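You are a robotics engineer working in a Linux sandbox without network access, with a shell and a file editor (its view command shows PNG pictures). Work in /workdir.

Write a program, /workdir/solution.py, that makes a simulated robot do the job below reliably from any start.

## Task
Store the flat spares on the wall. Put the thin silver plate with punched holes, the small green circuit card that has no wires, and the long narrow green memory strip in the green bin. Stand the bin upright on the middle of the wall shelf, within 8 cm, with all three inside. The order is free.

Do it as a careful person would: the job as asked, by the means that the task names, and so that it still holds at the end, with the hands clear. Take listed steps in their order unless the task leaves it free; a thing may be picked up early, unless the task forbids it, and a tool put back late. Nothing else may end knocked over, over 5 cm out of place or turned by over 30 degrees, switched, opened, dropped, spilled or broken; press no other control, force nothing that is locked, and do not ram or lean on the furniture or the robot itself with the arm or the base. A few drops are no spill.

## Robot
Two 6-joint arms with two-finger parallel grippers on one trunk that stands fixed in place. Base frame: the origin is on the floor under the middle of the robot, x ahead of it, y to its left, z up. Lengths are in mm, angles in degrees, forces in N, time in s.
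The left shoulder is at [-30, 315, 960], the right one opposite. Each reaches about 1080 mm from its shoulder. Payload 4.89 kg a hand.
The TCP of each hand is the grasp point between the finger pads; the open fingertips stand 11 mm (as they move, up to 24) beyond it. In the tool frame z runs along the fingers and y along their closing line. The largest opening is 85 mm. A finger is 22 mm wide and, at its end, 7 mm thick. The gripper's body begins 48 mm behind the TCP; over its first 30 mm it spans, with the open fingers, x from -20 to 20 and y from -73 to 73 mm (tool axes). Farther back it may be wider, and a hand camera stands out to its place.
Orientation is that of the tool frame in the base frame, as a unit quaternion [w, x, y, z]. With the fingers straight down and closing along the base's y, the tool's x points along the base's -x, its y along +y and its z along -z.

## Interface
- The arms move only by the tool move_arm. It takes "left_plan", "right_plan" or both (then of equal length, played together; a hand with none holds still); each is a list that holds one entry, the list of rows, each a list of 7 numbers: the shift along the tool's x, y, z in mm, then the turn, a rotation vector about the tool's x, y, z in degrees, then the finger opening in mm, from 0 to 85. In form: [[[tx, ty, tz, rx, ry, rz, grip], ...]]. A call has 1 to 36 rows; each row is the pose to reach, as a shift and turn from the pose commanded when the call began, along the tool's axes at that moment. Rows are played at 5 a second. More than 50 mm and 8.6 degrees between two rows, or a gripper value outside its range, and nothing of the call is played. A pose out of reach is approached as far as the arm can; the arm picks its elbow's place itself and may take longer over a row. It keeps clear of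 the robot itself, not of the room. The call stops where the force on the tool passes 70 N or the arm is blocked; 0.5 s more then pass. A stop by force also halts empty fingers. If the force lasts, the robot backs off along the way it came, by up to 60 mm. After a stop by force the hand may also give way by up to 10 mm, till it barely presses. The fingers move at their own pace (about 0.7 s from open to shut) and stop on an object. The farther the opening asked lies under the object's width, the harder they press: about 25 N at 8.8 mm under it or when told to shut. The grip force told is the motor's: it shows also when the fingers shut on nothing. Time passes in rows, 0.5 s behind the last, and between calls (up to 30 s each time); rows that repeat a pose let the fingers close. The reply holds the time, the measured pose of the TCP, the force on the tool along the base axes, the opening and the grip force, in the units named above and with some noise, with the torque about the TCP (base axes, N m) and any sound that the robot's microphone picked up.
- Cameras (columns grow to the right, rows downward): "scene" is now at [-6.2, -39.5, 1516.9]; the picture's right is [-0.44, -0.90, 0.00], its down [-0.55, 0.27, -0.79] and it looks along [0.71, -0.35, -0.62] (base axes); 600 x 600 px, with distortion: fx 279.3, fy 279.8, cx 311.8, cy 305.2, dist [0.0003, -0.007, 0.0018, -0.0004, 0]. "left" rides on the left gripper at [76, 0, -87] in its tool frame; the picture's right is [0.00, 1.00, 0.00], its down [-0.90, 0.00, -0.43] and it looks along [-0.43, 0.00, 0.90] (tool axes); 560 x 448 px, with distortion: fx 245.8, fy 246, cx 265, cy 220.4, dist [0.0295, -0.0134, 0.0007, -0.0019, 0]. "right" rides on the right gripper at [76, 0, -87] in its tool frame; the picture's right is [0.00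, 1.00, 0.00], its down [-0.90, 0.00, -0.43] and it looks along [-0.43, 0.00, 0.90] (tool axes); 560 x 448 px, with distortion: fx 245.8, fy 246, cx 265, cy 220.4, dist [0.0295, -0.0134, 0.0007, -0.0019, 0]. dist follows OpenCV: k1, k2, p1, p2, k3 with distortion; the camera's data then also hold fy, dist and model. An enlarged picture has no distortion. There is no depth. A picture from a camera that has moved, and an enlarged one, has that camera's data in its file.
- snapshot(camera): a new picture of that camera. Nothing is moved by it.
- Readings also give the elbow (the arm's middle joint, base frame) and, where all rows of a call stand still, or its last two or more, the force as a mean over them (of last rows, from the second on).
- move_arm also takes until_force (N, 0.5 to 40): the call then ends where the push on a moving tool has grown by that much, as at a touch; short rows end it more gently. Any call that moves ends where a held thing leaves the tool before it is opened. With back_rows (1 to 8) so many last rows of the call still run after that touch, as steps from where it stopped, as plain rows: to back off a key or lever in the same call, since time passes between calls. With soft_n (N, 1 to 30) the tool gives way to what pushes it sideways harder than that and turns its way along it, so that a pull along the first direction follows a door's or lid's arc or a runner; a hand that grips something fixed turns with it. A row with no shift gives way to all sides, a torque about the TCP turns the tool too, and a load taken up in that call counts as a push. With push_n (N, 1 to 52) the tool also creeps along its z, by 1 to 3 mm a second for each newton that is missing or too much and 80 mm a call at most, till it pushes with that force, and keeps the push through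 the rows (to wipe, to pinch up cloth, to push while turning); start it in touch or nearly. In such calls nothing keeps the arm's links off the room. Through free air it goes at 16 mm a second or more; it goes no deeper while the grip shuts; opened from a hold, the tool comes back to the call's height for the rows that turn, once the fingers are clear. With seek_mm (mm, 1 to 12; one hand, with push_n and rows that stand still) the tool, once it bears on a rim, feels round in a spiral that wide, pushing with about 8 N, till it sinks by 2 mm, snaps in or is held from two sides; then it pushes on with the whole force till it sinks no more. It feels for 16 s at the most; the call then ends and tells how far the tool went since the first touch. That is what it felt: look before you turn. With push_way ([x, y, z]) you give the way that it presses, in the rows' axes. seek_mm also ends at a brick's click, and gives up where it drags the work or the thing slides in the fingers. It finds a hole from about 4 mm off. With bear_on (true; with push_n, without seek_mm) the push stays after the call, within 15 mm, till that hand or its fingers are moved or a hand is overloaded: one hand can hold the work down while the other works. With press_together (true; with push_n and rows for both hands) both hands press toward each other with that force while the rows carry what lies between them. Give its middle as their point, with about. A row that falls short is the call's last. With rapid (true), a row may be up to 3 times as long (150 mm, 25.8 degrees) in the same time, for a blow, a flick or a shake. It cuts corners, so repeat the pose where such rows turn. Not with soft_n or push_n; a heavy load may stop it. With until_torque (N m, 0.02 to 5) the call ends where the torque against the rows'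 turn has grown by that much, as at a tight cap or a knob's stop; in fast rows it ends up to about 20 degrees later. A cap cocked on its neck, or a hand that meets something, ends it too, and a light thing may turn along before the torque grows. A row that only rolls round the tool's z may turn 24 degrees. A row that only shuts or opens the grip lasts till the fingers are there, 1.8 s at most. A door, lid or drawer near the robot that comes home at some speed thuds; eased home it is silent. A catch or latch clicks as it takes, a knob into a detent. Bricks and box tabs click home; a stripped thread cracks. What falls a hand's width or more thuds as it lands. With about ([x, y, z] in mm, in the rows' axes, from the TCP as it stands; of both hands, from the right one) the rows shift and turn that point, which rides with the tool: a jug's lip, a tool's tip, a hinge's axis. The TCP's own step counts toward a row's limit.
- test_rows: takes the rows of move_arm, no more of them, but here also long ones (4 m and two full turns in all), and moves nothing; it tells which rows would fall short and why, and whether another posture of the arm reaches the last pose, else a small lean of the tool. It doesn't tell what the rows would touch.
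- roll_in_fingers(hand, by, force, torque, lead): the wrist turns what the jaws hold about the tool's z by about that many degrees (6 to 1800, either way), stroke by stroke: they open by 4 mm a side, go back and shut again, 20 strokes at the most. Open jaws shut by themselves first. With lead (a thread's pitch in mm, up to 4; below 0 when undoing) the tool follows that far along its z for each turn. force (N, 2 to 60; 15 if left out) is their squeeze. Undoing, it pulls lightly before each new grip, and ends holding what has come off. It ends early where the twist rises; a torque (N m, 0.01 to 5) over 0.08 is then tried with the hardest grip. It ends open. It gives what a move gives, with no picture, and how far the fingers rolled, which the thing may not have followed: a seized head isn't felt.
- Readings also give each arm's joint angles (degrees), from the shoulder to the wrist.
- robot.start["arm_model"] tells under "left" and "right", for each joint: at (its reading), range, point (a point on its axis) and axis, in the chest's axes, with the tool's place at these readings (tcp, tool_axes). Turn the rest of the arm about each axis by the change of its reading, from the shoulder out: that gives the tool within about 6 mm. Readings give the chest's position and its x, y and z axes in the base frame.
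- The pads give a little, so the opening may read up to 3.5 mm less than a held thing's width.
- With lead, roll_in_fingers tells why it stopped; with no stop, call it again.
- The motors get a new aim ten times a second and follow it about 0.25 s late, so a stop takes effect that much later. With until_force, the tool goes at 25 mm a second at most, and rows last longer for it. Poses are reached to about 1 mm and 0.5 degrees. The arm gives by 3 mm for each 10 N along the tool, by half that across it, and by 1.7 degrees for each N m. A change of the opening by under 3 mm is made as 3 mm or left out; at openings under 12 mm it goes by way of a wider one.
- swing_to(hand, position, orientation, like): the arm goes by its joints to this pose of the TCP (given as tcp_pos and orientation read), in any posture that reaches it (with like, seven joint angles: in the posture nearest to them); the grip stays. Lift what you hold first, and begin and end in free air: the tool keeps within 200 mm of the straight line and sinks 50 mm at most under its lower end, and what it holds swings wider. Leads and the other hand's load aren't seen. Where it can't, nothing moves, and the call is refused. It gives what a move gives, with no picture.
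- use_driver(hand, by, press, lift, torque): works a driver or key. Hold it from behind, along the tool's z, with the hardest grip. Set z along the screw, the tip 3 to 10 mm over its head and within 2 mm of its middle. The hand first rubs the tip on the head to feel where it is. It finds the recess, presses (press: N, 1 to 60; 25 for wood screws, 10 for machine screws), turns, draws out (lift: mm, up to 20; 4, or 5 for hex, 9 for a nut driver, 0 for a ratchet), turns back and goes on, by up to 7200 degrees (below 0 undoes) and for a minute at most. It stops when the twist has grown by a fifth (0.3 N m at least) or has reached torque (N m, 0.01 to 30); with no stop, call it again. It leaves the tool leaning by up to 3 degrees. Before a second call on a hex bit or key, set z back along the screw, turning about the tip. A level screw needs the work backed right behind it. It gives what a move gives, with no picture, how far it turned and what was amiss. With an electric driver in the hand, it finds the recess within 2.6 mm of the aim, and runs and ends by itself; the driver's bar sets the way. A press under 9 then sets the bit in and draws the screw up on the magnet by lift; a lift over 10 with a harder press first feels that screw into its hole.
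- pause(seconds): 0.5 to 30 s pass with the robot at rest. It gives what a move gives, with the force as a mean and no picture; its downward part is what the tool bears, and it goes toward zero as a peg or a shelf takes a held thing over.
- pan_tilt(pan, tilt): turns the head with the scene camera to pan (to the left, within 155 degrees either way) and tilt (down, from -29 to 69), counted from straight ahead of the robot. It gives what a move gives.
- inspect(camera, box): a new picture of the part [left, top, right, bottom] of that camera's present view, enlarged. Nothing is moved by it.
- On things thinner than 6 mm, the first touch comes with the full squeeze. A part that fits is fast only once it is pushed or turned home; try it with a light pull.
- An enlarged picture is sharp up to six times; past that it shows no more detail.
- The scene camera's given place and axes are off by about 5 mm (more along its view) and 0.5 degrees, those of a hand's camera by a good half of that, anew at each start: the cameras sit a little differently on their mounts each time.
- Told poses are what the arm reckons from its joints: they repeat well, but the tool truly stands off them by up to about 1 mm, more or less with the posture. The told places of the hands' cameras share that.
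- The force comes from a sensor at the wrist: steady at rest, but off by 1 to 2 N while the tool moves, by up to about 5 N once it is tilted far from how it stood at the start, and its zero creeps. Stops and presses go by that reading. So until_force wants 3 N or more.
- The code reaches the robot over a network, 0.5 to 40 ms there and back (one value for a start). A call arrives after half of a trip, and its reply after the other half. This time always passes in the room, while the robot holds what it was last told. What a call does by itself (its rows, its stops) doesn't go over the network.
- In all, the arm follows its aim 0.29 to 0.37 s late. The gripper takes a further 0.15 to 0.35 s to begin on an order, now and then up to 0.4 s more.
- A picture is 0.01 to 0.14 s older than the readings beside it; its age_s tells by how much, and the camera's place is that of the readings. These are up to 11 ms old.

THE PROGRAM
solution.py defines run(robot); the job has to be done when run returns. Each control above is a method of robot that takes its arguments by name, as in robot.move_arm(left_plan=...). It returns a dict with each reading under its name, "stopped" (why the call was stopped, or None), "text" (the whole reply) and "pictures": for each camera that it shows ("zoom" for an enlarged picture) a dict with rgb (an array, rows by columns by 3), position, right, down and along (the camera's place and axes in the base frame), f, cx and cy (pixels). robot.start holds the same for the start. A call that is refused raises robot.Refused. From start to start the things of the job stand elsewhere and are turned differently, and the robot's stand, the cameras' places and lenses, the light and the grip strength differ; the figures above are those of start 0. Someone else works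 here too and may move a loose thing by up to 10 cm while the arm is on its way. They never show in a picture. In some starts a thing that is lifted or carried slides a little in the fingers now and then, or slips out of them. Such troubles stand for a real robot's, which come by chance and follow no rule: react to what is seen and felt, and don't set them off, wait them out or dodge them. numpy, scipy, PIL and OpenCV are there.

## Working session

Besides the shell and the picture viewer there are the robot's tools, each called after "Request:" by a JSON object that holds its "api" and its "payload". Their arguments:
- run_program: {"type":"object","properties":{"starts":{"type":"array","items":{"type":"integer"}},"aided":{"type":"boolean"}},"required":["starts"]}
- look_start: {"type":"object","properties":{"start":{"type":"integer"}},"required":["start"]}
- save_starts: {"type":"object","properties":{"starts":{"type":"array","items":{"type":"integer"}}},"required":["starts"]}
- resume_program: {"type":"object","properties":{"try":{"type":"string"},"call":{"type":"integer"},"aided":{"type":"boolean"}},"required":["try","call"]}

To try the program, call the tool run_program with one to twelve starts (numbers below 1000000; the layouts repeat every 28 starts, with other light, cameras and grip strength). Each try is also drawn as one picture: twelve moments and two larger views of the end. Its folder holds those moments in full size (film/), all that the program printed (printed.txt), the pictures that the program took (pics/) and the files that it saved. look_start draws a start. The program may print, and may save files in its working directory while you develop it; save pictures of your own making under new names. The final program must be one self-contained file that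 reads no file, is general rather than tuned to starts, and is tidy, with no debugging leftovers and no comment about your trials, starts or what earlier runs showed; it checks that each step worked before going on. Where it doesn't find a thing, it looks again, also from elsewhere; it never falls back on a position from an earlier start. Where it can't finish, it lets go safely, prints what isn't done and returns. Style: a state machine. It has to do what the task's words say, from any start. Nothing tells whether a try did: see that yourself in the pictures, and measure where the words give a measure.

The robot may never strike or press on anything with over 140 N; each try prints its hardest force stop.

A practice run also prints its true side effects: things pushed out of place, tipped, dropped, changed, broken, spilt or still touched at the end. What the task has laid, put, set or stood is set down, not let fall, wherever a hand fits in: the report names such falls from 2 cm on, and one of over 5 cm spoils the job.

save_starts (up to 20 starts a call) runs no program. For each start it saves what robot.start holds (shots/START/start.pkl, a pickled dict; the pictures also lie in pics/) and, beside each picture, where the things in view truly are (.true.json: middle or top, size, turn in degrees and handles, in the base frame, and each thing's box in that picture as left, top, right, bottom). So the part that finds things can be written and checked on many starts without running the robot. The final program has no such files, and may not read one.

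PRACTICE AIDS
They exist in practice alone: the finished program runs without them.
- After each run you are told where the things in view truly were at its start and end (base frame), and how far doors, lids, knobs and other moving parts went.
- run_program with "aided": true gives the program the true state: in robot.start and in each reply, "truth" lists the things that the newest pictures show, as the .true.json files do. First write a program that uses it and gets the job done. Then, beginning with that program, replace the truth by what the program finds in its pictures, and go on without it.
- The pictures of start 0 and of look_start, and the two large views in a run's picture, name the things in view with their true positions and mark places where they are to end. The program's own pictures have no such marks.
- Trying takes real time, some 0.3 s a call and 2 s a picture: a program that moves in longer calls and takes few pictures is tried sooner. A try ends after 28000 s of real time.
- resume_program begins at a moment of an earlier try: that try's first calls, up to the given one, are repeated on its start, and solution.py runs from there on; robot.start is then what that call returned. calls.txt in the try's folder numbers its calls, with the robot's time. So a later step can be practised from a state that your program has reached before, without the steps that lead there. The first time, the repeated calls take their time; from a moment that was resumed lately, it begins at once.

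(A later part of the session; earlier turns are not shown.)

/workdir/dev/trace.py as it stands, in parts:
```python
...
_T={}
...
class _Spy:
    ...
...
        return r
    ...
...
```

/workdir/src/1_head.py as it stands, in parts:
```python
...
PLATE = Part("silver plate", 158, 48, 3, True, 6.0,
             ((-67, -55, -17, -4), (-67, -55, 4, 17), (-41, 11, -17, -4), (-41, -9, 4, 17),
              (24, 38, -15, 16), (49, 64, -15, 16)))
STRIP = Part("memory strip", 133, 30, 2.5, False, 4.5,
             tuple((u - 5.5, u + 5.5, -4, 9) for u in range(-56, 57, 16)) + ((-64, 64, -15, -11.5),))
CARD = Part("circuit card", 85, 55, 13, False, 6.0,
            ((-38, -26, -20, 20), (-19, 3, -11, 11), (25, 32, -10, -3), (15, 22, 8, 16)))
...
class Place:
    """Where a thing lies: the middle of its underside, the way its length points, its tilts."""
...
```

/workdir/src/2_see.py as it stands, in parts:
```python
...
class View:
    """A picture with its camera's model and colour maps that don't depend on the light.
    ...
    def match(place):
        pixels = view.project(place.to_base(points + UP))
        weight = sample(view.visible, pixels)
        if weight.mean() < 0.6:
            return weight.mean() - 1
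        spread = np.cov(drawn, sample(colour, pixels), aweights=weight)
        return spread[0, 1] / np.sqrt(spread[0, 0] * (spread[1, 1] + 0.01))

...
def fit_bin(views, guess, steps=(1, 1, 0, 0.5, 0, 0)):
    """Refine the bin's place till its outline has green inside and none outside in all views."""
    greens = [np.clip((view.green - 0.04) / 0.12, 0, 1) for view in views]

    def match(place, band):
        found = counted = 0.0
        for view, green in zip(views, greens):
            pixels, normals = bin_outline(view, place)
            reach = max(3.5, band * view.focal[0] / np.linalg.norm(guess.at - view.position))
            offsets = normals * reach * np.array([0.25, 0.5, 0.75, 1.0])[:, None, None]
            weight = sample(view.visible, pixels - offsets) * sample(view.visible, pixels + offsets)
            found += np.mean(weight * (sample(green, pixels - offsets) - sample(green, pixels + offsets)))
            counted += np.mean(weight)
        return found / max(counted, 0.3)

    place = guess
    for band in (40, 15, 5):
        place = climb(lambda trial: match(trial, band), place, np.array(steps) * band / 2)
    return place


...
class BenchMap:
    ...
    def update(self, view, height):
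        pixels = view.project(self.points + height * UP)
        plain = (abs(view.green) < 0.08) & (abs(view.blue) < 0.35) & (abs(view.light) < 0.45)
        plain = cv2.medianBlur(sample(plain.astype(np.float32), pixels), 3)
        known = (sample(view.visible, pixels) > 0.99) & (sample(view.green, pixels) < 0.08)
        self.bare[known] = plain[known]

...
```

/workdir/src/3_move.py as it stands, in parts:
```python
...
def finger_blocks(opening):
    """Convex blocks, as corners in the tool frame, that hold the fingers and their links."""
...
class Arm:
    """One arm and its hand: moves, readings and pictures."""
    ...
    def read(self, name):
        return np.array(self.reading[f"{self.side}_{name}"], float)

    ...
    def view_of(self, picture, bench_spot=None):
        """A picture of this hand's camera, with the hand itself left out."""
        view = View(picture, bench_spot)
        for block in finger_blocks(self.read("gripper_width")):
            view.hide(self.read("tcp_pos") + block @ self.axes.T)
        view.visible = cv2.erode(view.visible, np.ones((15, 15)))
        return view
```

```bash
class State(Enum):
    SURVEY = auto()
    FIND_BIN = auto()
    CHOOSE = auto()
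    FIND_PART = auto()
    APPROACH_PART = auto()
    SLIDE_PART = auto()
    GRIP_PART = auto()
    CARRY_PART = auto()
    LAY_PART = auto()
    CHECK_PART = auto()
    MEASURE_SHELF = auto()
    APPROACH_BIN = auto()
    GRIP_BIN = auto()
    CARRY_BIN = auto()
    STAND_BIN = auto()
    CHECK_BIN = auto()
    RECOVER = auto()
    FINISH = auto()


MOST_VISITS = 10  # of one state for one thing


class Job:
    """Each state is the method of its name: it does one step, checks it and gives the next state."""

    def __init__(self, robot):
        self.robot = robot
        self.world = World()
        self.arms = [Arm(robot, "left"), Arm(robot, "right")]
        self.planner = Planner(self.world, self.arms)
        self.arm = self.arms[1]  # the one at work
        self.part = None         # the part being stored
        self.plan = None         # handed from a state to the next
        self.misses = 0          # failed grips since the part was last slid
        self.mistaken = []       # (part, place) where a closer look showed something else
        self.given_up = set()

    def run(self):
        state, visits = State.SURVEY, Counter()
        while state:
            visits[state, self.part] += 1
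            if visits[state, self.part] > MOST_VISITS:
                state = self.give_up(state)
            try:
                state = getattr(self, state.name.lower())()
            except (Blocked, self.robot.Refused) as trouble:
                print(f"{state.name}: {trouble}")
                state = None if state == State.FINISH else State.RECOVER
        self.report()

    def give_up(self, state):
        if self.part is None or state in (State.RECOVER, State.CHOOSE):
            return State.FINISH
        self.given_up.add(self.part)
        return State.RECOVER

    def report(self):
        undone = [f"the {part.name} is not in the bin" for part in PARTS if part not in self.world.stored]
        if not self.world.shelved:
            undone.append("the bin does not stand on the middle of the shelf")
        print("Not done: " + "; ".join(undone) if undone else "Done: all three spares are in the bin on the shelf.")

    # ---- shared steps

    def rise(self, arm):
        hover = self.world.hover(arm.pose)
        if arm.pose.at[2] < hover.at[2] - 20 and not (arm.move(hover) or arm.move(hover)):
            raise Blocked(f"the {arm.side} hand can't rise")

    def go(self, arm, pose, opening=WIDE_OPEN):
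        """Take an empty hand up and over to a pose."""
        self.rise(arm)
        arm.opening = opening
        if not arm.travel(pose):
            raise Blocked(f"the {arm.side} hand didn't get through")

    def park(self, but=None):
        for arm in self.arms:
            if arm is not but and not arm.is_at(arm.rest):
                self.go(arm, arm.rest)

    def pick(self, ways):
        """The plan of the cheapest way that the robot can go, or None. Its arm is put to work."""
        ways = sorted((way for way in ways if way[0] < np.inf), key=lambda way: way[0])
        for _, arm, poses, plan in ways[:12]:
            self.park(but=arm)
            if arm.can_visit(poses):
                self.arm = arm
                return plan
        return None

    def look_down_at(self, spot, height):
        pose = self.pick(self.planner.lookouts(spot, height))
        if pose is None:
            return None
        self.go(self.arm, pose)
        return self.arm.look(self.world.on_bench(spot))

    def look_with_head(self, pan, tilt, bench_spot=None):
        self.robot.pan_tilt(pan=float(np.clip(pan, -150, 150)), tilt=float(np.clip(tilt, -25, 65)))
        return View(self.robot.snapshot(camera="scene")["pictures"]["scene"], bench_spot)

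    def views_of_bench(self, first_spot):
        """Ever more views of the bench: round a spot, then all along the wall, then from the head."""
        shelf = self.world.shelf
        row = [shelf.to_base((along, -450, 0)) for along in (0, 330, -330, 660, -660)]
        for spot, height in [(first_spot, 300)] + [(spot, 380) for spot in row]:
            view = self.look_down_at(spot, height)
            if view:
                yield view
        self.park()
        for spot in row[:3]:
            yield self.look_with_head(bearing(spot), 50, self.world.on_bench(spot))

    def note_bin(self, view):
        """Update the bin's place from a view; True if the view shows it."""
        known = self.world.bin
        place = known and fit_bin([view], Place(self.world.on_bench(known.at), known.yaw))
        if not place or place.score < BIN_MATCH:
            place = find_bin(view, self.world.bench_height)
        if not place or place.score < BIN_MATCH:
            return False
        self.world.bin = replace(place, yaw=known.yaw + wrap(place.yaw - known.yaw, 180)) if known else place
        return True

    def note_parts(self, view, parts, middle, radius, least=PART_MATCH):
        """Update the bench's map and the parts' places from a view; gives the parts that it shows."""
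        outline = fit_bin([view], self.world.bin)
        view.hide((outline if outline.score > BIN_MATCH else self.world.bin).to_base(bin_corners(4)))
        self.world.bench.update(view, self.world.bench_height)
        seen = {}
        for part in parts:
            place = find_part(view, part, self.world.on_bench(middle), radius)
            if place.score > least:
                seen[part] = place
        return seen

    def is_mistaken(self, part, place):
        return sum(part == other and place.near(wrong, 25, 20) for other, wrong in self.mistaken) > 1

    # ---- states: getting to know the room

    def survey(self):
        pictures, world = self.robot.start["pictures"], self.world
        views = [arm.view_of(pictures[arm.side]) for arm in self.arms]
        showing = [view for view in views + [View(pictures["scene"])] if self.note_bin(view)]
        if showing:
            world.bin = fit_bin(showing, world.bin, (1, 1, 1, 0.5, 0, 0))
            world.bench_height = world.bin.at[2]
            for view in views:
                for part, place in self.note_parts(view, PARTS, world.bin.at, 600).items():
                    world.lying[part] = max(place, world.lying.get(part, place), key=lambda seen: seen.score)
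        self.park()
        pan = self.robot.start["head pan, tilt"][0]
        for sweep, tilt in product((0, -35, 35, -70, 70), (25, 5)):
            world.shelf = find_shelf(self.look_with_head(pan + sweep, tilt), world.bench_height)
            if world.shelf:
                return State.CHOOSE if world.bin else State.FIND_BIN
        print("The wall shelf is nowhere to be seen.")
        return State.FINISH

    def find_bin(self):
        spot = self.world.bin.at if self.world.bin else self.arm.pose.at
        if any(self.note_bin(view) for view in self.views_of_bench(spot)):
            return State.CHOOSE
        print("The green bin is nowhere to be seen standing on the bench.")
        return State.FINISH

    def choose(self):
        waiting = [part for part in PARTS if part not in self.world.stored | self.given_up]
        self.part, self.misses = next(iter(waiting), None), 0
        if self.part:
            return State.APPROACH_PART if self.part in self.world.lying else State.FIND_PART
        return State.FINISH if self.given_up else State.MEASURE_SHELF

    # ---- states: a part goes into the bin

    def find_part(self):
        world, part = self.world, self.part
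        last = world.lying.pop(part, world.bin)
        for view in self.views_of_bench(last.at):
            self.note_bin(view)
            middle = view.on_level([view.centre], world.bench_height)[0]
            place = self.note_parts(view, [part], middle, 500).get(part)
            if place and not self.is_mistaken(part, place):
                world.lying[part] = place
                return State.APPROACH_PART
        print(f"The {part.name} is nowhere to be seen.")
        self.given_up.add(part)
        return State.CHOOSE

    def approach_part(self):
        world, part = self.world, self.part
        expected = world.lying[part]
        grip = self.pick(self.planner.part_grips(part, expected)) if self.misses < 2 else None
        if grip:
            self.go(self.arm, world.hover(grip))
        view = self.arm.look(expected.at) if grip else self.look_down_at(expected.at, 200)
        place = view and self.note_parts(view, [part], expected.at, 130, CLOSE_MATCH).get(part)
        if not place:
            self.mistaken.append((part, expected))
            return State.FIND_PART
        world.lying[part] = place = fit_part(view, part, place)
        if world.bench_doubt > 12:
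            world.bench_height, world.bench_doubt = place.at[2], 12
        if not place.near(expected, 25, 12):
            return State.APPROACH_PART
        if not grip:
            return State.SLIDE_PART
        aligned = Place(world.on_bench(place.at), expected.yaw + wrap(place.yaw - expected.yaw, 180))
        height = Pose.corner_on(aligned.at, 0, grip.lean, part.width + FINGER_PLAY).at[2]
        self.plan = grip.riding(expected, aligned).at_height(height)
        fits = self.planner.crowding(self.plan, part.width + FINGER_PLAY, part) < np.inf
        return State.GRIP_PART if fits else State.APPROACH_PART

    def slide_part(self):
        place = self.world.lying[self.part]
        plan = self.pick(self.planner.part_slides(self.part, place))
        self.misses = 0
        if plan is None:
            return State.FIND_PART
        arm, (press, end) = self.arm, plan
        self.go(arm, self.world.hover(press), opening=0)
        early = arm.lower_to_touch(press, self.world.bench_doubt + 3)
        if early is not None and early < self.part.height + self.world.bench_doubt:
            start = arm.pose.at
            arm.move(end.at_height(start[2]), step=10, push_n=6, push_way=(-UP @ arm.axes).tolist())
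            self.world.lying[self.part] = replace(place, at=place.at + (arm.pose.at - start) * (1, 1, 0))
        self.rise(arm)
        return State.APPROACH_PART

    def grip_part(self):
        world, arm, part, grip = self.world, self.arm, self.part, self.plan
        arm.opening = part.width + FINGER_PLAY
        arm.move(world.hover(grip))
        early = arm.lower_to_touch(grip, world.bench_doubt)
        if early is not None and early < world.bench_doubt + 5:
            arm.set_fingers(part.width - part.squeeze, press_down=4)
            if arm.holds(part.width):
                world.bench_height, world.bench_doubt = world.bench_height + early, 4
                if arm.move(arm.pose.shifted(15 * UP), step=5) and arm.holds(part.width):
                    return State.CARRY_PART
            arm.set_fingers(part.width + FINGER_PLAY)
        self.misses += 1
        self.rise(arm)
        return State.APPROACH_PART

    def carry_part(self):
        world, arm, part = self.world, self.arm, self.part
        ahead = (world.lying[part].at - self.plan.at) @ heading(self.plan.yaw)
        turned = round((world.lying[part].yaw - self.plan.yaw) / 180) * 180
        arm.move(world.hover(arm.pose), step=20)
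        for _ in range(4):
            if not arm.holds(part.width):
                return self.part_lost()
            lay = self.pick(self.planner.part_lays(arm, part, ahead))
            if lay is None:
                raise Blocked("the bin is out of this hand's reach")
            if not arm.travel(world.hover(lay), step=30):
                continue
            view, pose, expected = arm.look(world.bin.at), arm.pose, world.bin
            below = Pose.corner_on(np.zeros(3), 0, pose.lean, part.width).at[2]
            held = Place(pose.at + ahead * heading(pose.yaw) - below * UP, pose.yaw + turned)
            view.hide(held.to_base(footprint(part.length + 20, part.width + 12, 200)))
            if self.note_bin(view) and world.bin.near(expected, 20, 8):
                self.plan = lay.riding(expected, world.bin).at_height(lay.at[2])
                return State.LAY_PART
        raise Blocked("the bin isn't under the hand")

    def part_lost(self):
        """The part has left the fingers: it is to be looked for under the hand."""
        print(f"The {self.part.name} slipped out of the fingers.")
        self.world.lying[self.part] = Place(self.world.on_bench(self.arm.pose.at), self.arm.pose.yaw)
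        return State.FIND_PART

    def lay_part(self):
        world, arm, part, lay = self.world, self.arm, self.part, self.plan
        pile = sum(other.height for other in world.stored)
        arm.move(world.hover(lay))
        early = arm.lower_to_touch(lay.shifted(pile / 2 * UP), 5 + pile / 2)
        if early is None or early > 12 + pile:
            raise Blocked(f"the {part.name} didn't come down on the bin's floor")
        arm.move(arm.pose.shifted(2 * UP))
        arm.set_fingers(part.width + RELEASE_PLAY)
        self.rise(arm)
        return State.CHECK_PART

    def check_part(self):
        world, part = self.world, self.part
        self.arm.set_fingers(WIDE_OPEN)
        view = self.arm.look(world.bin.at)
        self.note_bin(view)
        place = find_in_bin(view, part, world.bin)
        if place.score < STORED_MATCH:
            return State.FIND_PART
        world.stored.add(part)
        del world.lying[part]
        return State.CHOOSE

    # ---- states: the bin goes onto the shelf

    def measure_shelf(self):
        rough = self.world.shelf
        for away, height in ((310, 210), (380, 230), (340, 150)):
            pose = Pose(rough.to_base((0, -away, height)), rough.yaw + 90, -40)
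            if self.pick((self.planner.effort(arm, [pose]), arm, [pose], pose) for arm in self.arms):
                self.go(self.arm, pose)
                shelf = find_shelf(self.arm.look(), self.world.bench_height)
                if shelf and shelf.near(rough, 60, 8):
                    self.world.shelf = shelf
                    return State.APPROACH_BIN
        return State.SURVEY

    def approach_bin(self):
        expected = self.world.bin
        view = self.look_down_at(expected.at, 260)
        if not (view and self.note_bin(view)):
            return State.FIND_BIN
        if not self.world.bin.near(expected, 30, 180):
            return State.APPROACH_BIN
        self.plan = self.pick(self.planner.bin_carries())
        if self.plan is None:
            print("No grip on the bin reaches the shelf.")
            return State.FINISH
        self.go(self.arm, self.plan.approach, WALL_OPENING)
        return State.GRIP_BIN

    def grip_bin(self):
        arm, carry = self.arm, self.plan
        arm.look()
        if arm.move(carry.grip, until_force=4):
            arm.set_fingers(0)
            arm.look()
            if arm.holds(BIN_WALL) and arm.move(carry.grip.shifted(15 * UP), step=5) and arm.holds(BIN_WALL):
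                return State.CARRY_BIN
            arm.set_fingers(WALL_OPENING)
        arm.move(carry.approach)
        return State.APPROACH_BIN

    def carry_bin(self):
        arm, carry = self.arm, self.plan
        if arm.move(carry.lifted, step=20) and arm.travel(carry.before_shelf, step=30) and arm.holds(BIN_WALL):
            arm.look()
            self.robot.snapshot(camera="scene")
            return State.STAND_BIN
        raise Blocked("the bin didn't get to the shelf")

    def stand_bin(self):
        arm, carry = self.arm, self.plan
        if not arm.move(carry.over_shelf, until_force=6):
            raise Blocked("the bin didn't get over the shelf")
        if arm.lower_to_touch(carry.stand, 15, force=7) is None:
            raise Blocked("no shelf under the bin")
        arm.look()
        arm.set_fingers(WALL_OPENING)
        arm.move(arm.pose.drawn_back(100), step=15)
        return State.CHECK_BIN

    def check_bin(self):
        shelf = self.world.shelf
        place = fit_bin([self.arm.look()], shelf)
        self.world.shelved = place.score > BIN_MATCH and place.near(shelf, 50, 30)
        self.arm.move(self.arm.pose.shifted(-150 * self.plan.to_wall), step=40)
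        return State.FINISH

    # ---- states: trouble and the end

    def recover(self):
        self.rise(self.arm)
        return State.FINISH

    def finish(self):
        self.park()
        return None


def run(robot):
    Job(robot).run()
E
python3 - <<'E'
s=open('/workdir/src/1_head.py').read()
s=s.replace("from dataclasses","from collections import Counter\nfrom dataclasses")
open('/workdir/src/1_head.py','w').write(s)
s=open('/workdir/src/2_see.py').read()
s=s.replace("PART_MATCH = 0.62  # least correlation of a part's pattern with a picture\nBIN_MATCH = 0.70   #","""PART_MATCH = 0.62    # least correlation of a part's pattern with a picture from afar,
CLOSE_MATCH = 0.70   # with one from right above it,
STORED_MATCH = 0.0  # and with one of the inside of the bin
BIN_MATCH = 0.66     #""")
s=s.replace('''@lru_cache(maxsize=None)
def bin_corners''','''def find_in_bin(view, part, place):
    colour = np.clip(view.green / 0.25, 0, 1)
    colour = 1 - colour if part.silver else colour
    fits = [fit_part(view, part, Place(place.to_base((u, 0, 5)), place.yaw + end), margin=8 * part.silver, colour=colour)
            for u in range(-40, 41, 8) for end in (0, 180)]
    return max(fits, key=lambda fit: fit.score)


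@lru_cache(maxsize=None)
def bin_corners''')
open('/workdir/src/2_see.py','w').write(s)
E
cat > dev/trace.py <<'E'


# ---- development trace (not part of the final program)
import json as _json, time as _time
_T={}
def _f(x): return np.round(np.asarray(x,float),1).tolist()
class _Spy:
    def __init__(s,robot):
        s._r=robot;s.start=robot.start;s.Refused=robot.Refused;s.n=0;s.log=[];s.state='';s._note('start',robot.start)
    def _note(s,name,r):
        t=r.get('truth') or []
        t=t['things'] if isinstance(t,dict) else t
        t={x['name']:x for x in t if x['name'] in ('port plate','memory module','scrap card','board bin','parts shelf')}
        _T.update(t)
        if r.get('pictures'):
            s.log.append(dict(n=s.n,state=s.state,cams=list(r['pictures']),truth=t,reading={k:v for k,v in r.items() if k.startswith(('left_','right_'))}))
            _json.dump(s.log,open('log.json','w'))
    def __getattr__(s,name):
        def call(**k):
            s.n+=1;r=getattr(s._r,name)(**k);s._note(name,r)
            if name=='move_arm':
                a='left' if 'left_plan' in k else 'right'
                extra=[l[:110] for l in r['text'].split('\n') if not l.startswith(('time','left_','right_','chest','head','left joints','right joints'))]
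                print(f"     {s.n} t{r['time']} {a[0]} n{len(k[a+'_plan'][0])} {r[a+'_tcp_pos']} F{r[a+'_ft_force']} w{r[a+'_gripper_width']}/{r[a+'_finger_force']}",*extra)
            elif name=='test_rows':
                if 'short' in r['text']: print('     test',r['text'][:170])
            else: print(f'     {s.n} {name}')
            return r
        return call
_NAMES={PLATE:('port plate',90),STRIP:('memory module',0),CARD:('scrap card',0),'bin':('board bin',90),'shelf':('parts shelf',0)}
def _err(key,p):
    if not p: return 'none'
    o=f"{_f(p.at)} yaw {p.yaw:.1f} score {p.score:.2f}"+(f" tilts {p.pitch:.1f} {p.roll:.1f}" if p.tilt else '')
    t=_T.get(_NAMES[key][0])
    if t:
        c=t.get('top') or [*t['centre'][:2],t['foot_top_z'][0]]
        o+=f" ERR {_f(p.at-c)} {wrap(p.yaw-t['yaw']-_NAMES[key][1],180):.1f} tilt {t.get('tilt')}"
    return o
def _spy_fn(name,key):
    f=globals()[name]
    def g(*a,**k):
        _spy_fn.depth+=1;r=f(*a,**k);_spy_fn.depth-=1
        if not _spy_fn.depth: print('   ',name,'' if key else a[1].name,_err(key or a[1],r))
        return r
    globals()[name]=g
_spy_fn.depth=0
for _n,_k in (('find_part',None),('fit_part',None),('find_in_bin',None),('fit_held',None),('fit_bin','bin'),('find_bin','bin'),('find_shelf','shelf')):
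    if _n in globals(): _spy_fn(_n,_k)
def _spy_state(name):
    f=getattr(Job,name)
    def g(self):
        self.robot.state=f"{name} {self.part.name if self.part else ''}";print('==',self.robot.state,f'cpu {_time.process_time():.0f}');return f(self)
    setattr(Job,name,g)
for _s in State: _spy_state(_s.name.lower())
def run(robot):
    Job(_Spy(robot)).run()
E
cat > build.sh <<'E'
#!/bin/bash
# build.sh [final]
cd /workdir; cat src/[1-5]_*.py > solution.py; [ "$1" = final ] || cat dev/trace.py >> solution.py; python3 -m py_compile solution.py && wc -l solution.py
E
chmod +x build.sh; ./build.sh
```

```text
1213 solution.py
```

Request:
{"api": "run_program", "payload": {"starts": [2], "aided": true}}

```text
start 2: the program ran to its end; ended at 229 s after 103 calls; force stops 0; side effects: scrap card2 was dropped, not set down; scrap card was let fall 7 cm into its place; picture: runs/007_start2/film.png
truly, at the start (base frame, mm): port plate middle [406.0, 2.0, 761.0], turned -120.0 degrees; board bin middle [380.0, -220.0, 802.0], turned 0.0 degrees; scrap card middle [454.0, -533.0, 766.0], turned -139.0 degrees; memory module middle [406.0, -666.0, 761.0], turned -13.0 degrees; parts shelf top [850.0, -230.0, 1198.0], turned -90.0 degrees
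truly, at the end (base frame, mm): port plate middle [381.0, -221.0, 765.0], turned 0.0 degrees; board bin middle [380.0, -220.0, 802.0], turned 0.0 degrees; scrap card middle [376.0, -209.0, 776.0], turned -91.0 degrees; memory module middle [384.0, -228.0, 768.0], turned 90.0 degrees; parts shelf top [850.0, -230.0, 1198.0], turned -90.0 degrees
truly, parts that move: supply rocker switch turns from -11 (shut) to 11 (open) degrees: -11 at the start, -11 to -11 on the way, -11 at the end
 ERR [-0.6, -3.4, -0.2] 0.0 tilt 0
== grip_part circuit card cpu 16
     83 t181.2 r n2 [451.5, -538.2, 919.7] F[-0.4, 0.9, 0.2] w68.0/0.1
     84 t188.3 r n14 [451.1, -537.2, 780.0] F[-0.6, 0.7, 1.5] w68.0/0.4 stopped in row 13 (right hand): the force on the tool changed by as much as was asked; the commanded pose now 
     85 t190.6 r n6 [451.1, -536.9, 782.8] F[0.7, 1.0, 3.6] w54.7/17.9
     86 t191.9 r n4 [450.5, -537.1, 796.9] F[-0.4, 0.3, 0.9] w49.6/0.2 stopped in row 4 (right hand): the held thing left the tool; the commanded pose is now the measured one
     87 t193.4 r n3 [450.5, -537.2, 796.9] F[-0.3, 0.2, 0.5] w68.7/0.1
     88 t195.3 r n6 [450.7, -536.6, 919.8] F[-0.4, 0.1, 0.4] w68.5/0.1
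== approach_part circuit card cpu 16
     90 t196.7 r n3 [451.0, -538.4, 920.1] F[-0.7, 0.3, 0.8] w85.3/0.1
     91 snapshot
    fit_bin  [374.1, -218.7, 759.8] yaw 92.8 score 0.29 ERR [-5.9, 1.3, -0.2] 2.8 tilt 0
    find_part circuit card [452.9, -537.1, 759.9] yaw 220.7 score 0.90 ERR [-0.1, -3.1, -0.1] 0.7 tilt 0
    fit_part circuit card [452.8, -537.1, 760.2] yaw 220.8 score 0.90 ERR [-0.2, -3.1, 0.2] 0.8 tilt 0
== grip_part circuit card cpu 16
     92 t198.7 r n2 [450.5, -539.3, 920.2] F[-0.9, 0.1, 0.4] w68.5/0.1
     93 t205.7 r n14 [451.9, -538.3, 779.8] F[-0.6, 0.4, 1.9] w68.5/0.0 stopped in row 12 (right hand): the force on the tool changed by as much as was asked; the commanded pose now 
     94 t208.4 r n6 [452.6, -537.8, 783.0] F[0.0, -0.3, 3.6] w54.7/18.9
     95 t209.9 r n4 [451.7, -538.6, 796.6] F[-0.7, 0.4, 0.3] w54.7/19.3
== carry_part circuit card cpu 16
     96 t212.2 r n8 [451.3, -538.3, 919.7] F[-0.3, -0.2, 0.0] w54.7/18.8
     98 t216.1 r n16 [382.1, -211.6, 919.0] F[-1.6, 0.2, 0.3] w54.7/19.1
     99 snapshot
    fit_bin  [382.2, -221.1, 759.7] yaw 89.6 score 0.72 ERR [2.2, -1.1, -0.3] -0.4 tilt 0
== lay_part circuit card cpu 17
     100 t217.3 r n2 [382.1, -211.7, 919.0] F[-1.3, 0.3, 0.3] w54.7/18.9
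     101 t220.6 r n19 [382.4, -212.1, 848.2] F[-1.5, 0.4, 0.7] w48.9/0.0 stopped in row 5 (right hand): the held thing left the tool; the commanded pose is now the measured one
LAY_PART: the circuit card didn't come down on the bin's floor
== recover circuit card cpu 17
     102 t222.1 r n4 [382.3, -212.4, 920.1] F[-2.1, 0.5, -0.3] w48.9/0.0
== finish circuit card cpu 17
     103 t228.8 r n30 [221.7, -696.1, 1361.2] F[-0.1, 0.0, -0.1] w85.3/0.0
Not done: the circuit card is not in the bin; the bin does not stand on the middle of the shelf
```

```bash
cd /workdir; sed -E 's/stopped in row [0-9]+ \((right|left) hand\): the force on the tool changed.*/TOUCH/' runs/007_start2/printed.txt | cut -c1-140 | head -118
```

```text
== survey  cpu 0
    find_bin  [379.3, -220.5, 750.0] yaw 90.2 score 0.83 ERR [-0.7, -0.5, -10.0] 0.2 tilt 0
    fit_bin  [380.1, -220.0, 750.0] yaw 90.0 score 0.88 ERR [0.1, 0.0, -10.0] -0.0 tilt 0
    fit_bin  [398.4, -217.8, 750.0] yaw 90.7 score 0.78 ERR [18.4, 2.2, -10.0] 0.7 tilt 0
    fit_bin  [380.0, -220.0, 747.2] yaw 90.2 score 0.67 ERR [-0.0, -0.0, -12.8] 0.2 tilt 0
    fit_bin  [379.5, -221.5, 747.2] yaw 90.4 score 0.86 ERR [-0.5, -1.5, -12.8] 0.4 tilt 0
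    find_part silver plate [404.4, 2.9, 747.2] yaw 330.6 score 0.83 ERR [-1.6, 0.9, -12.8] 0.6 tilt 0
    find_part memory strip [408.1, -668.1, 747.2] yaw 167.4 score 0.87 ERR [2.1, -2.1, -12.8] 0.4 tilt 0
    find_part circuit card [454.9, -537.3, 747.2] yaw 220.3 score 0.84 ERR [0.9, -4.3, -12.8] -0.7 tilt 0
    fit_bin  [381.1, -219.2, 747.2] yaw 90.0 score 0.89 ERR [1.1, 0.8, -12.8] 0.0 tilt 0
    find_part silver plate [407.0, 5.0, 747.2] yaw 330.6 score 0.83 ERR [1.0, 3.0, -12.8] 0.6 tilt 0
    find_part memory strip [407.6, -669.6, 747.2] yaw 166.9 score 0.85 ERR [1.6, -3.6, -12.8] -0.1 tilt 0
    find_part circuit card [456.4, -537.5, 747.2] yaw 221.0 score 0.84 ERR [2.4, -4.5, -12.8] 0.0 tilt 0
     1 t14.2 l n32 [219.9, 696.5, 1360.4] F[0.1, 0.4, 0.1] w85.3/0.1
     2 t17.6 r n13 [219.9, -697.0, 1359.8] F[0.1, -0.1, 0.2] w85.3/0.2
     3 pan_tilt
     4 snapshot
    find_shelf  [810.2, -208.9, 1219.8] yaw -88.7 score 0.00 ERR [-39.8, 21.1, 21.8] 1.3 tilt None
== choose  cpu 8
== approach_part silver plate cpu 8
     6 t26.8 r n36 [403.2, 4.2, 907.8] F[1.3, -0.9, 0.6] w85.3/0.1
     7 snapshot
    fit_bin  [382.5, -224.9, 747.2] yaw 96.7 score 0.52 ERR [2.5, -4.9, -12.8] 6.7 tilt 0
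    find_part silver plate [405.2, -0.9, 747.2] yaw 330.3 score 0.79 ERR [-0.8, -2.9, -12.8] 0.3 tilt 0
    fit_part silver plate [403.1, 0.5, 760.7] yaw 330.3 score 0.90 ERR [-2.9, -1.5, 0.7] 0.3 tilt 0
== grip_part silver plate cpu 8
     8 t29.3 r n2 [401.1, 0.8, 920.4] F[1.2, -0.4, 0.7] w61.2/0.0
     9 t37.2 r n24 [402.2, 2.6, 781.5] F[1.2, -0.3, 1.0] w61.2/0.2 TOUCH
     10 t39.5 r n6 [402.8, 1.4, 784.0] F[3.2, -0.8, 4.0] w48.0/19.8
     11 t40.9 r n4 [401.8, 2.1, 797.9] F[1.2, -1.0, 0.7] w42.0/0.1 stopped in row 4 (right hand): the held thing left the tool; the commande
     12 t42.6 r n3 [401.7, 2.1, 797.9] F[1.3, -0.9, 0.5] w61.2/0.0
     13 t44.5 r n6 [401.6, 1.9, 920.0] F[1.4, -0.6, 0.4] w61.2/0.1
== approach_part silver plate cpu 8
     15 t45.9 r n3 [401.5, 1.9, 920.0] F[1.3, -0.7, 0.5] w85.3/0.1
     16 snapshot
    fit_bin  [381.3, -225.8, 747.2] yaw 95.7 score 0.57 ERR [1.3, -5.8, -12.8] 5.7 tilt 0
    find_part silver plate [400.6, -0.8, 759.7] yaw 330.3 score 0.90 ERR [-2.4, -1.8, -0.3] 0.3 tilt 0
    fit_part silver plate [400.5, -0.8, 760.7] yaw 330.3 score 0.90 ERR [-2.5, -1.8, 0.7] 0.3 tilt 0
== grip_part silver plate cpu 9
     17 t48.1 r n2 [398.6, -0.4, 919.2] F[0.9, -0.2, 0.6] w61.2/0.1
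     18 t55.2 r n14 [398.8, 0.9, 781.8] F[1.3, 0.0, 1.5] w61.2/0.1 TOUCH
     19 t57.9 r n6 [398.7, 1.0, 784.2] F[3.0, -0.9, 4.1] w48.0/21.1
     20 t59.4 r n4 [398.3, 0.8, 797.8] F[1.2, -0.6, 0.2] w48.0/21.5
== carry_part silver plate cpu 9
     21 t61.7 r n8 [398.3, 0.6, 920.1] F[1.3, -0.2, 0.3] w48.0/21.7
     23 t63.5 r n18 [405.3, -79.9, 920.1] F[0.3, 0.3, 1.1] w42.0/0.2 stopped in row 6 (right hand): the held thing left the tool; the comman
The silver plate slipped out of the fingers.
== find_part silver plate cpu 9
     25 t65.5 r n6 [509.6, -79.3, 1060.4] F[0.6, 0.4, 0.3] w85.3/0.1
     26 snapshot
    fit_bin  [379.1, -219.1, 760.0] yaw 89.5 score 0.55 ERR [-0.9, 0.9, 0.0] -0.5 tilt 0
    find_bin  [379.0, -219.1, 760.0] yaw 89.5 score 0.55 ERR [-1.0, 0.9, 0.0] -0.5 tilt 0
    fit_bin  [373.7, -228.1, 747.2] yaw 90.2 score 0.86 ERR [-6.3, -8.1, -12.8] 0.2 tilt 0
    find_part silver plate [406.9, -57.4, 760.0] yaw -2.2 score 0.87 ERR [-2.1, -2.4, 0.0] -0.2 tilt 0
== approach_part silver plate cpu 11
     28 t69.0 r n4 [477.0, -57.7, 959.7] F[0.6, -0.5, 1.1] w85.3/0.1
     29 snapshot
    fit_bin  [375.7, -228.3, 747.2] yaw 88.4 score 0.44 ERR [-4.3, -8.3, -12.8] -1.6 tilt 0
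    find_part silver plate [407.0, -57.2, 760.0] yaw -2.2 score 0.88 ERR [-2.0, -2.2, 0.0] -0.2 tilt 0
    fit_part silver plate [407.0, -57.2, 760.9] yaw -2.2 score 0.88 ERR [-2.0, -2.2, 0.9] -0.2 tilt 0
== slide_part silver plate cpu 11
     31 t72.5 r n6 [401.3, -60.3, 920.6] F[0.2, -0.3, 0.9] w0.0/32.7
     32 t79.5 r n18 [401.7, -60.1, 788.3] F[-0.5, 0.5, 1.2] w0.0/30.8 TOUCH
     33 t81.1 r n5 [418.3, -29.6, 788.3] F[-1.0, -1.5, 4.8] w0.0/30.8
     34 t83.2 r n7 [418.1, -29.2, 918.7] F[0.0, 0.2, 0.3] w0.0/32.9
== approach_part silver plate cpu 13
     36 t85.2 r n6 [421.9, -26.5, 920.5] F[0.4, -0.2, 0.6] w85.3/0.1
     37 snapshot
    fit_bin  [372.7, -230.5, 747.2] yaw 89.7 score 0.57 ERR [-7.3, -10.5, -12.8] -0.3 tilt 0
    find_part silver plate [415.0, -42.1, 760.0] yaw -1.8 score 0.89 ERR [-2.0, -2.1, 0.0] 0.2 tilt 0
    fit_part silver plate [414.9, -42.0, 760.8] yaw -1.8 score 0.89 ERR [-2.1, -2.0, 0.8] 0.2 tilt 0
== grip_part silver plate cpu 13
     38 t86.8 r n2 [413.1, -41.5, 919.7] F[0.4, 0.0, 0.5] w61.2/0.2
     39 t93.8 r n14 [413.3, -42.9, 781.6] F[1.2, -0.4, 1.9] w61.2/0.1 TOUCH
     40 t96.7 r n6 [413.5, -43.1, 784.1] F[1.5, 1.3, 3.4] w48.0/21.1
     41 t98.2 r n4 [412.9, -43.2, 798.2] F[0.5, -0.2, 0.4] w48.0/21.4
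== carry_part silver plate cpu 13
     42 t100.5 r n8 [413.2, -42.8, 919.4] F[0.8, -0.7, 0.4] w48.0/21.5
     44 t104.0 r n14 [378.9, -221.9, 920.6] F[-1.9, 0.7, -0.3] w48.0/21.4
     45 snapshot
    fit_bin  [382.0, -221.4, 759.8] yaw 89.9 score 0.72 ERR [2.0, -1.4, -0.2] -0.1 tilt 0
== lay_part silver plate cpu 13
     46 t105.2 r n2 [382.4, -223.3, 919.6] F[-2.3, 0.4, 0.5] w48.0/21.4
     47 t112.0 r n15 [381.4, -223.3, 788.0] F[-1.6, 0.3, 0.8] w48.0/21.6 TOUCH
     48 t113.1 r n2 [381.1, -223.3, 790.1] F[-1.6, 0.5, 0.2] w48.0/21.5
     49 t114.8 r n3 [381.2, -223.4, 790.1] F[-2.0, 0.3, 0.4] w54.0/0.1
     50 t116.9 r n7 [381.2, -222.8, 919.5] F[-1.4, 1.1, 0.2] w54.0/0.1
== check_part silver plate cpu 13
     51 t118.8 r n3 [381.2, -222.8, 919.5] F[-1.7, 1.2, 0.2] w85.3/0.1
     52 snapshot
    fit_bin  [380.8, -221.2, 759.8] yaw 90.5 score 0.55 ERR [0.8, -1.2, -0.2] 0.5 tilt 0
    find_bin  [380.8, -221.2, 759.8] yaw 270.5 score 0.55 ERR [0.8, -1.2, -0.2] 0.5 tilt 0
    find_in_bin silver plate [382.7, -223.6, 767.4] yaw 90.0 score 0.87 ERR [1.7, -2.6, 3.4] 0.0 tilt 0
== choose silver plate cpu 14
== approach_part memory strip cpu 14
     54 t124.5 r n19 [410.0, -667.8, 920.3] F[0.6, 0.2, 1.0] w85.3/0.0
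     55 snapshot
    fit_bin  [382.0, -221.4, 759.8] yaw 89.9 score 0.00 ERR [2.0, -1.4, -0.2] -0.1 tilt 0
    find_part memory strip [403.6, -665.4, 759.8] yaw 166.9 score 0.85 ERR [-2.4, 0.6, -0.2] -0.1 tilt 0
    fit_part memory strip [403.7, -665.4, 758.9] yaw 166.8 score 0.85 ERR [-2.3, 0.6, -1.1] -0.2 tilt 0
== grip_part memory strip cpu 15
     56 t126.5 r n2 [402.8, -665.5, 920.0] F[1.1, -0.4, 0.5] w42.8/0.0
     57 t133.3 r n14 [403.2, -665.1, 784.6] F[0.7, 0.3, 1.7] w42.8/0.1 TOUCH
     58 t136.0 r n6 [403.9, -665.2, 786.0] F[0.8, -0.5, 5.1] w29.3/13.5
     59 t137.4 r n4 [403.7, -665.0, 800.3] F[0.7, -0.4, 0.7] w24.8/0.0 stopped in row 4 (right hand): the held thing left the tool; the comm
     60 t139.1 r n3 [403.7, -665.0, 800.3] F[0.5, -0.3, 0.8] w42.8/0.0
     61 t141.0 r n6 [403.4, -664.8, 919.8] F[0.7, -0.1, 0.9] w42.8/0.1
== approach_part memory strip cpu 15
     63 t142.9 r n3 [403.3, -665.8, 919.9] F[0.7, 0.0, 1.2] w84.8/0.0
     64 snapshot
    fit_bin  [357.5, -208.9, 759.8] yaw 103.5 score 0.04 ERR [-22.5, 11.1, -0.2] 13.5 tilt 0
    find_part memory strip [403.7, -663.3, 759.8] yaw 168.0 score 0.85 ERR [-2.3, 0.7, -0.2] -0.0 tilt 0
    fit_part memory strip [403.8, -663.2, 758.3] yaw 167.9 score 0.85 ERR [-2.2, 0.8, -1.7] -0.1 tilt 0
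== grip_part memory strip cpu 15
     65 t145.0 r n2 [403.4, -663.0, 920.1] F[0.7, -0.4, 0.9] w42.8/0.1
     66 t151.8 r n14 [403.4, -662.7, 784.6] F[0.5, 0.0, 1.1] w42.8/0.1 TOUCH
     67 t154.3 r n6 [403.7, -663.0, 785.9] F[1.3, 0.1, 3.7] w29.3/14.6
     68 t155.8 r n4 [403.7, -662.7, 799.5] F[0.7, -0.7, 0.5] w29.3/14.3
```

```bash
cd /workdir; ls runs/007_start2 runs/007_start2/pics | head -30 | tr '\n' ' '; cat > dev/lib.py <<'E'
import pickle,json,glob,time,sys,os
exec(''.join(open(f).read() for f in sorted(glob.glob('/workdir/src/[1-5]_*.py'))))
np.set_printoptions(precision=1,suppress=True,linewidth=200)
def load(f):
    p={k:(np.array(v) if isinstance(v,list) else v) for k,v in json.load(open(f+'.json')).items()};p['rgb']=cv2.imread(f+'.png')[...,::-1].copy();return p
NAMES={PLATE:('port plate',90),STRIP:('memory module',180),CARD:('scrap card',0),'bin':('board bin',90)}
def tplace(e,key):
    t=e['truth'].get(NAMES[key][0])
    return t and Place(np.array([*t['centre'][:2],t['foot_top_z'][0]]),t['yaw']+NAMES[key][1])
def entries(run):
    for e in json.load(open(run+'/log.json'))[1:]:
        e['file']=f"{run}/pics/{e['n']:03d}_{e['cams'][0]}"
        if os.path.exists(e['file']+'.png'): yield e
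def earm(e,side=None):
    a=Arm.__new__(Arm);a.side=side or e['cams'][0];a.reading=e['reading'];return a
def eview(e,spot=None):
    p=load(e['file'])
    return earm(e).view_of(p,spot) if e['cams'][0] in('left','right') else View(p,spot)
def gray(a): return np.repeat((np.clip(a,0,1)*255).astype(np.uint8)[...,None],3,2).copy()
E
cat > /tmp/x.py <<'E'
exec(open('/workdir/dev/lib.py').read())
rows=[]
for e in entries('runs/007_start2'):
    if e['n'] in (26,52):
        b=tplace(e,'bin');v=eview(e,b.at);g=gray(v.green/.4+.2);g[v.visible==0,2]=200
        rows.append(np.hstack([load(e['file'])['rgb'],g]))
cv2.imwrite('pics/b.png',np.vstack(rows)[...,::-1])
E
python3 /tmp/x.py
```

```text
runs/007_start2: calls.txt film film.png log.json pics printed.txt solution.py  runs/007_start2/pics: 000_left.json 000_left.png 000_right.json 000_right.png 000_scene.json 000_scene.png 005_scene.json 005_scene.png 009_right.json 009_right.png 020_right.json 020_right.png 033_right.json 033_right.png 037_right.json 037_right.png 048_right.json 048_right.png 058_right.json 058_right.png Traceback (most recent call last):
  File "/tmp/x.py", line 7, in <module>
    cv2.imwrite('pics/b.png',np.vstack(rows)[...,::-1])
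                             ~~~~~~~~~^^^^^^
    return _nx.concatenate(arrs, 0, dtype=dtype, casting=casting)
           ~~~~~~~~~~~~~~~^^^^^^^^^^^^^^^^^^^^^^^^^^^^^^^^^^^^^^^
ValueError: need at least one array to concatenate
```

View /workdir/pics/b.png

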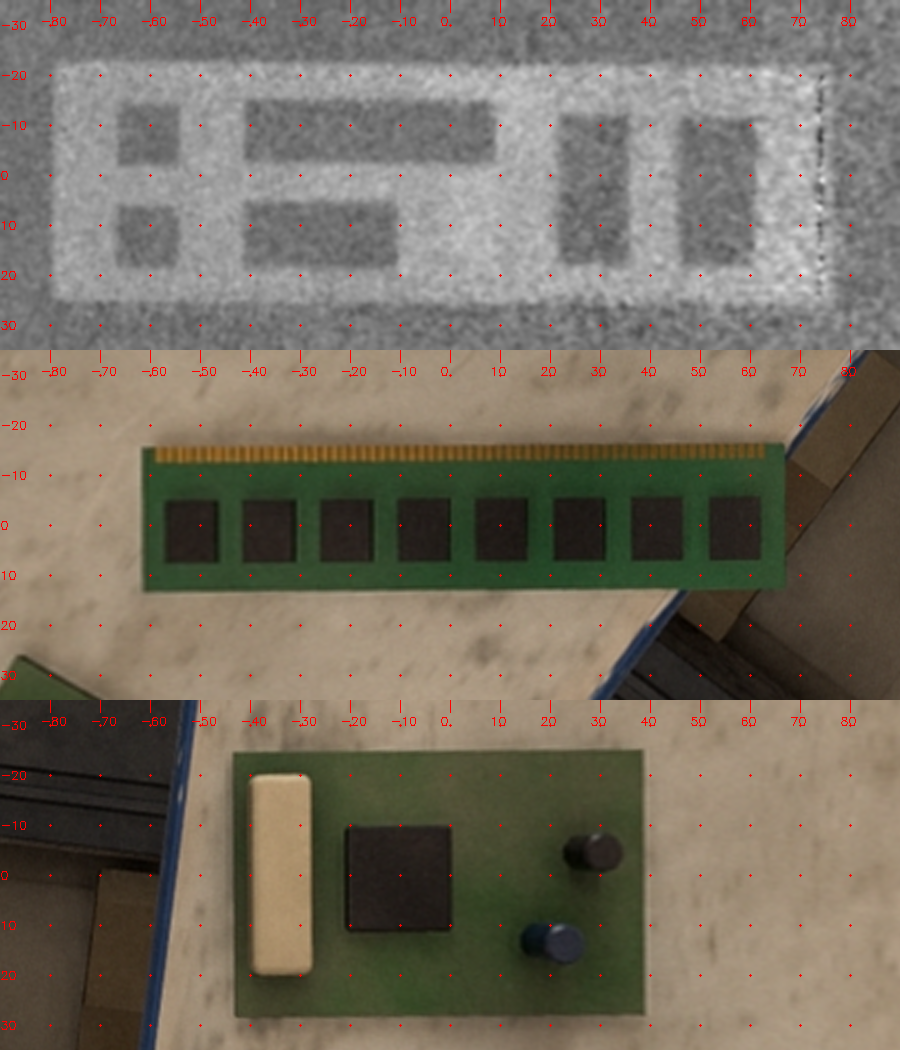

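```bash
cd /workdir; python3 - <<'E'
s=open('dev/lib.py').read()
s=s.replace('''    for e in json.load(open(run+'/log.json'))[1:]:
        e['file']=f"{run}/pics/{e['n']:03d}_{e['cams'][0]}"
        if os.path.exists(e['file']+'.png'): yield e''','''    for e,f in zip(json.load(open(run+'/log.json'))[1:],sorted(glob.glob(run+'/pics/*.png'))[3:]):
        e['file']=f[:-4];yield e''')
open('dev/lib.py','w').write(s)
E
python3 /tmp/x.py
```

```text
Traceback (most recent call last):
  File "/tmp/x.py", line 5, in <module>
    b=tplace(e,'bin');v=eview(e,b.at);g=gray(v.green/.4+.2);g[v.visible==0,2]=200
                        ~~~~~^^^^^^^^
  File "<string>", line 17, in eview
  File "<string>", line 599, in view_of
  File "<string>", line 514, in read
KeyError: 'right_gripper_width'
```

View /workdir/pics/b.png

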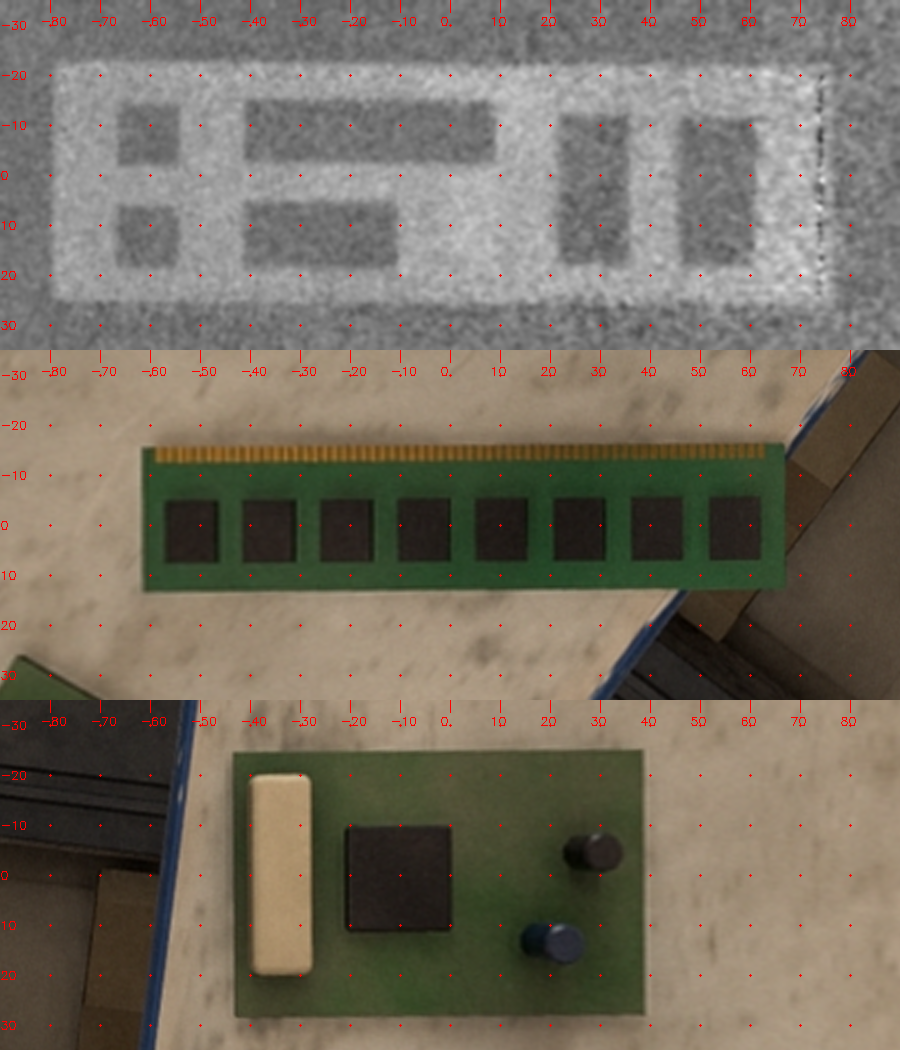

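```bash
cd /workdir; python3 - <<'E'
s=open('dev/trace.py').read()
s=s.replace("        _T.update(t)\n","        _T.update(t)\n        if 'left_tcp_pos' in r: s.last={k:v for k,v in r.items() if k.startswith(('left_','right_'))}\n")
s=s.replace("reading={k:v for k,v in r.items() if k.startswith(('left_','right_'))}))","reading=s.last))")
open('dev/trace.py','w').write(s)
E
sed -i "s/v=eview(e,b.at)/v=View(load(e['file']),b.at)/" /tmp/x.py; python3 /tmp/x.py && echo ok
```

```text
ok
```

View /workdir/pics/b.png

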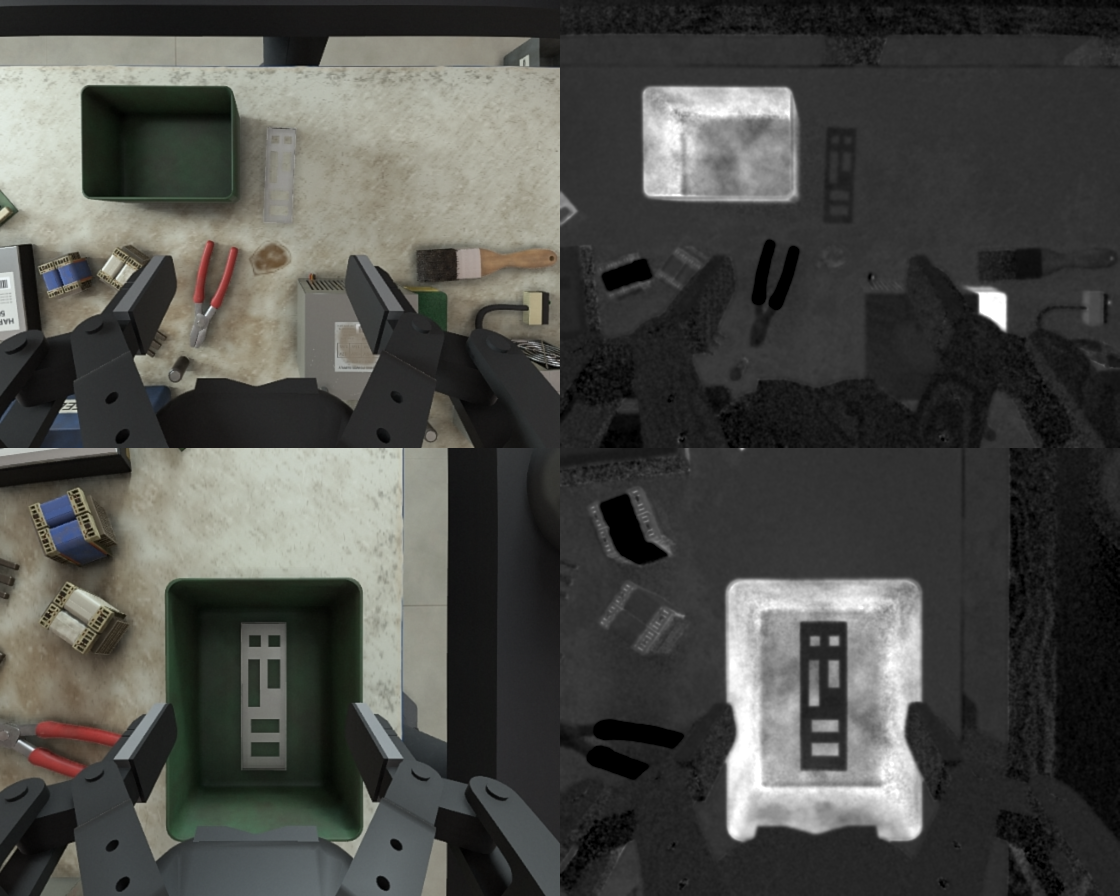

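```bash
cd /workdir; python3 - <<'E'
s=open('src/2_see.py').read()
s=s.replace("greens = [np.clip((view.green - 0.04) / 0.12, 0, 1) for view in views]","greens = [np.clip((view.green - 0.06) / 0.12, 0, 1) for view in views]")
s=s.replace("    def match(place, band):\n        found","    def match(place, band, shares=(0.25, 0.5, 0.75, 1.0)):\n        found")
s=s.replace("np.array([0.25, 0.5, 0.75, 1.0])[:, None, None]","np.array(shares)[:, None, None]")
s=s.replace("for band in (40, 15, 5):","for band in (40, 20, 9):")
s=s.replace("np.array(steps) * band / 2)\n    return place","np.array(steps) * band / 2)\n    return replace(place, score=match(place, 9, (0.75, 1.0)))")
open('src/2_see.py','w').write(s)
s=open('src/3_move.py').read()
s=s.replace('''        for block in finger_blocks(self.read("gripper_width")):''','''        palm = np.array(list(product((-40, 40), (-40, 40), (-68, -85))))
        for block in finger_blocks(self.read("gripper_width")) + [palm]:''')
open('src/3_move.py','w').write(s)
E
./build.sh
```

```text
1215 solution.py
```

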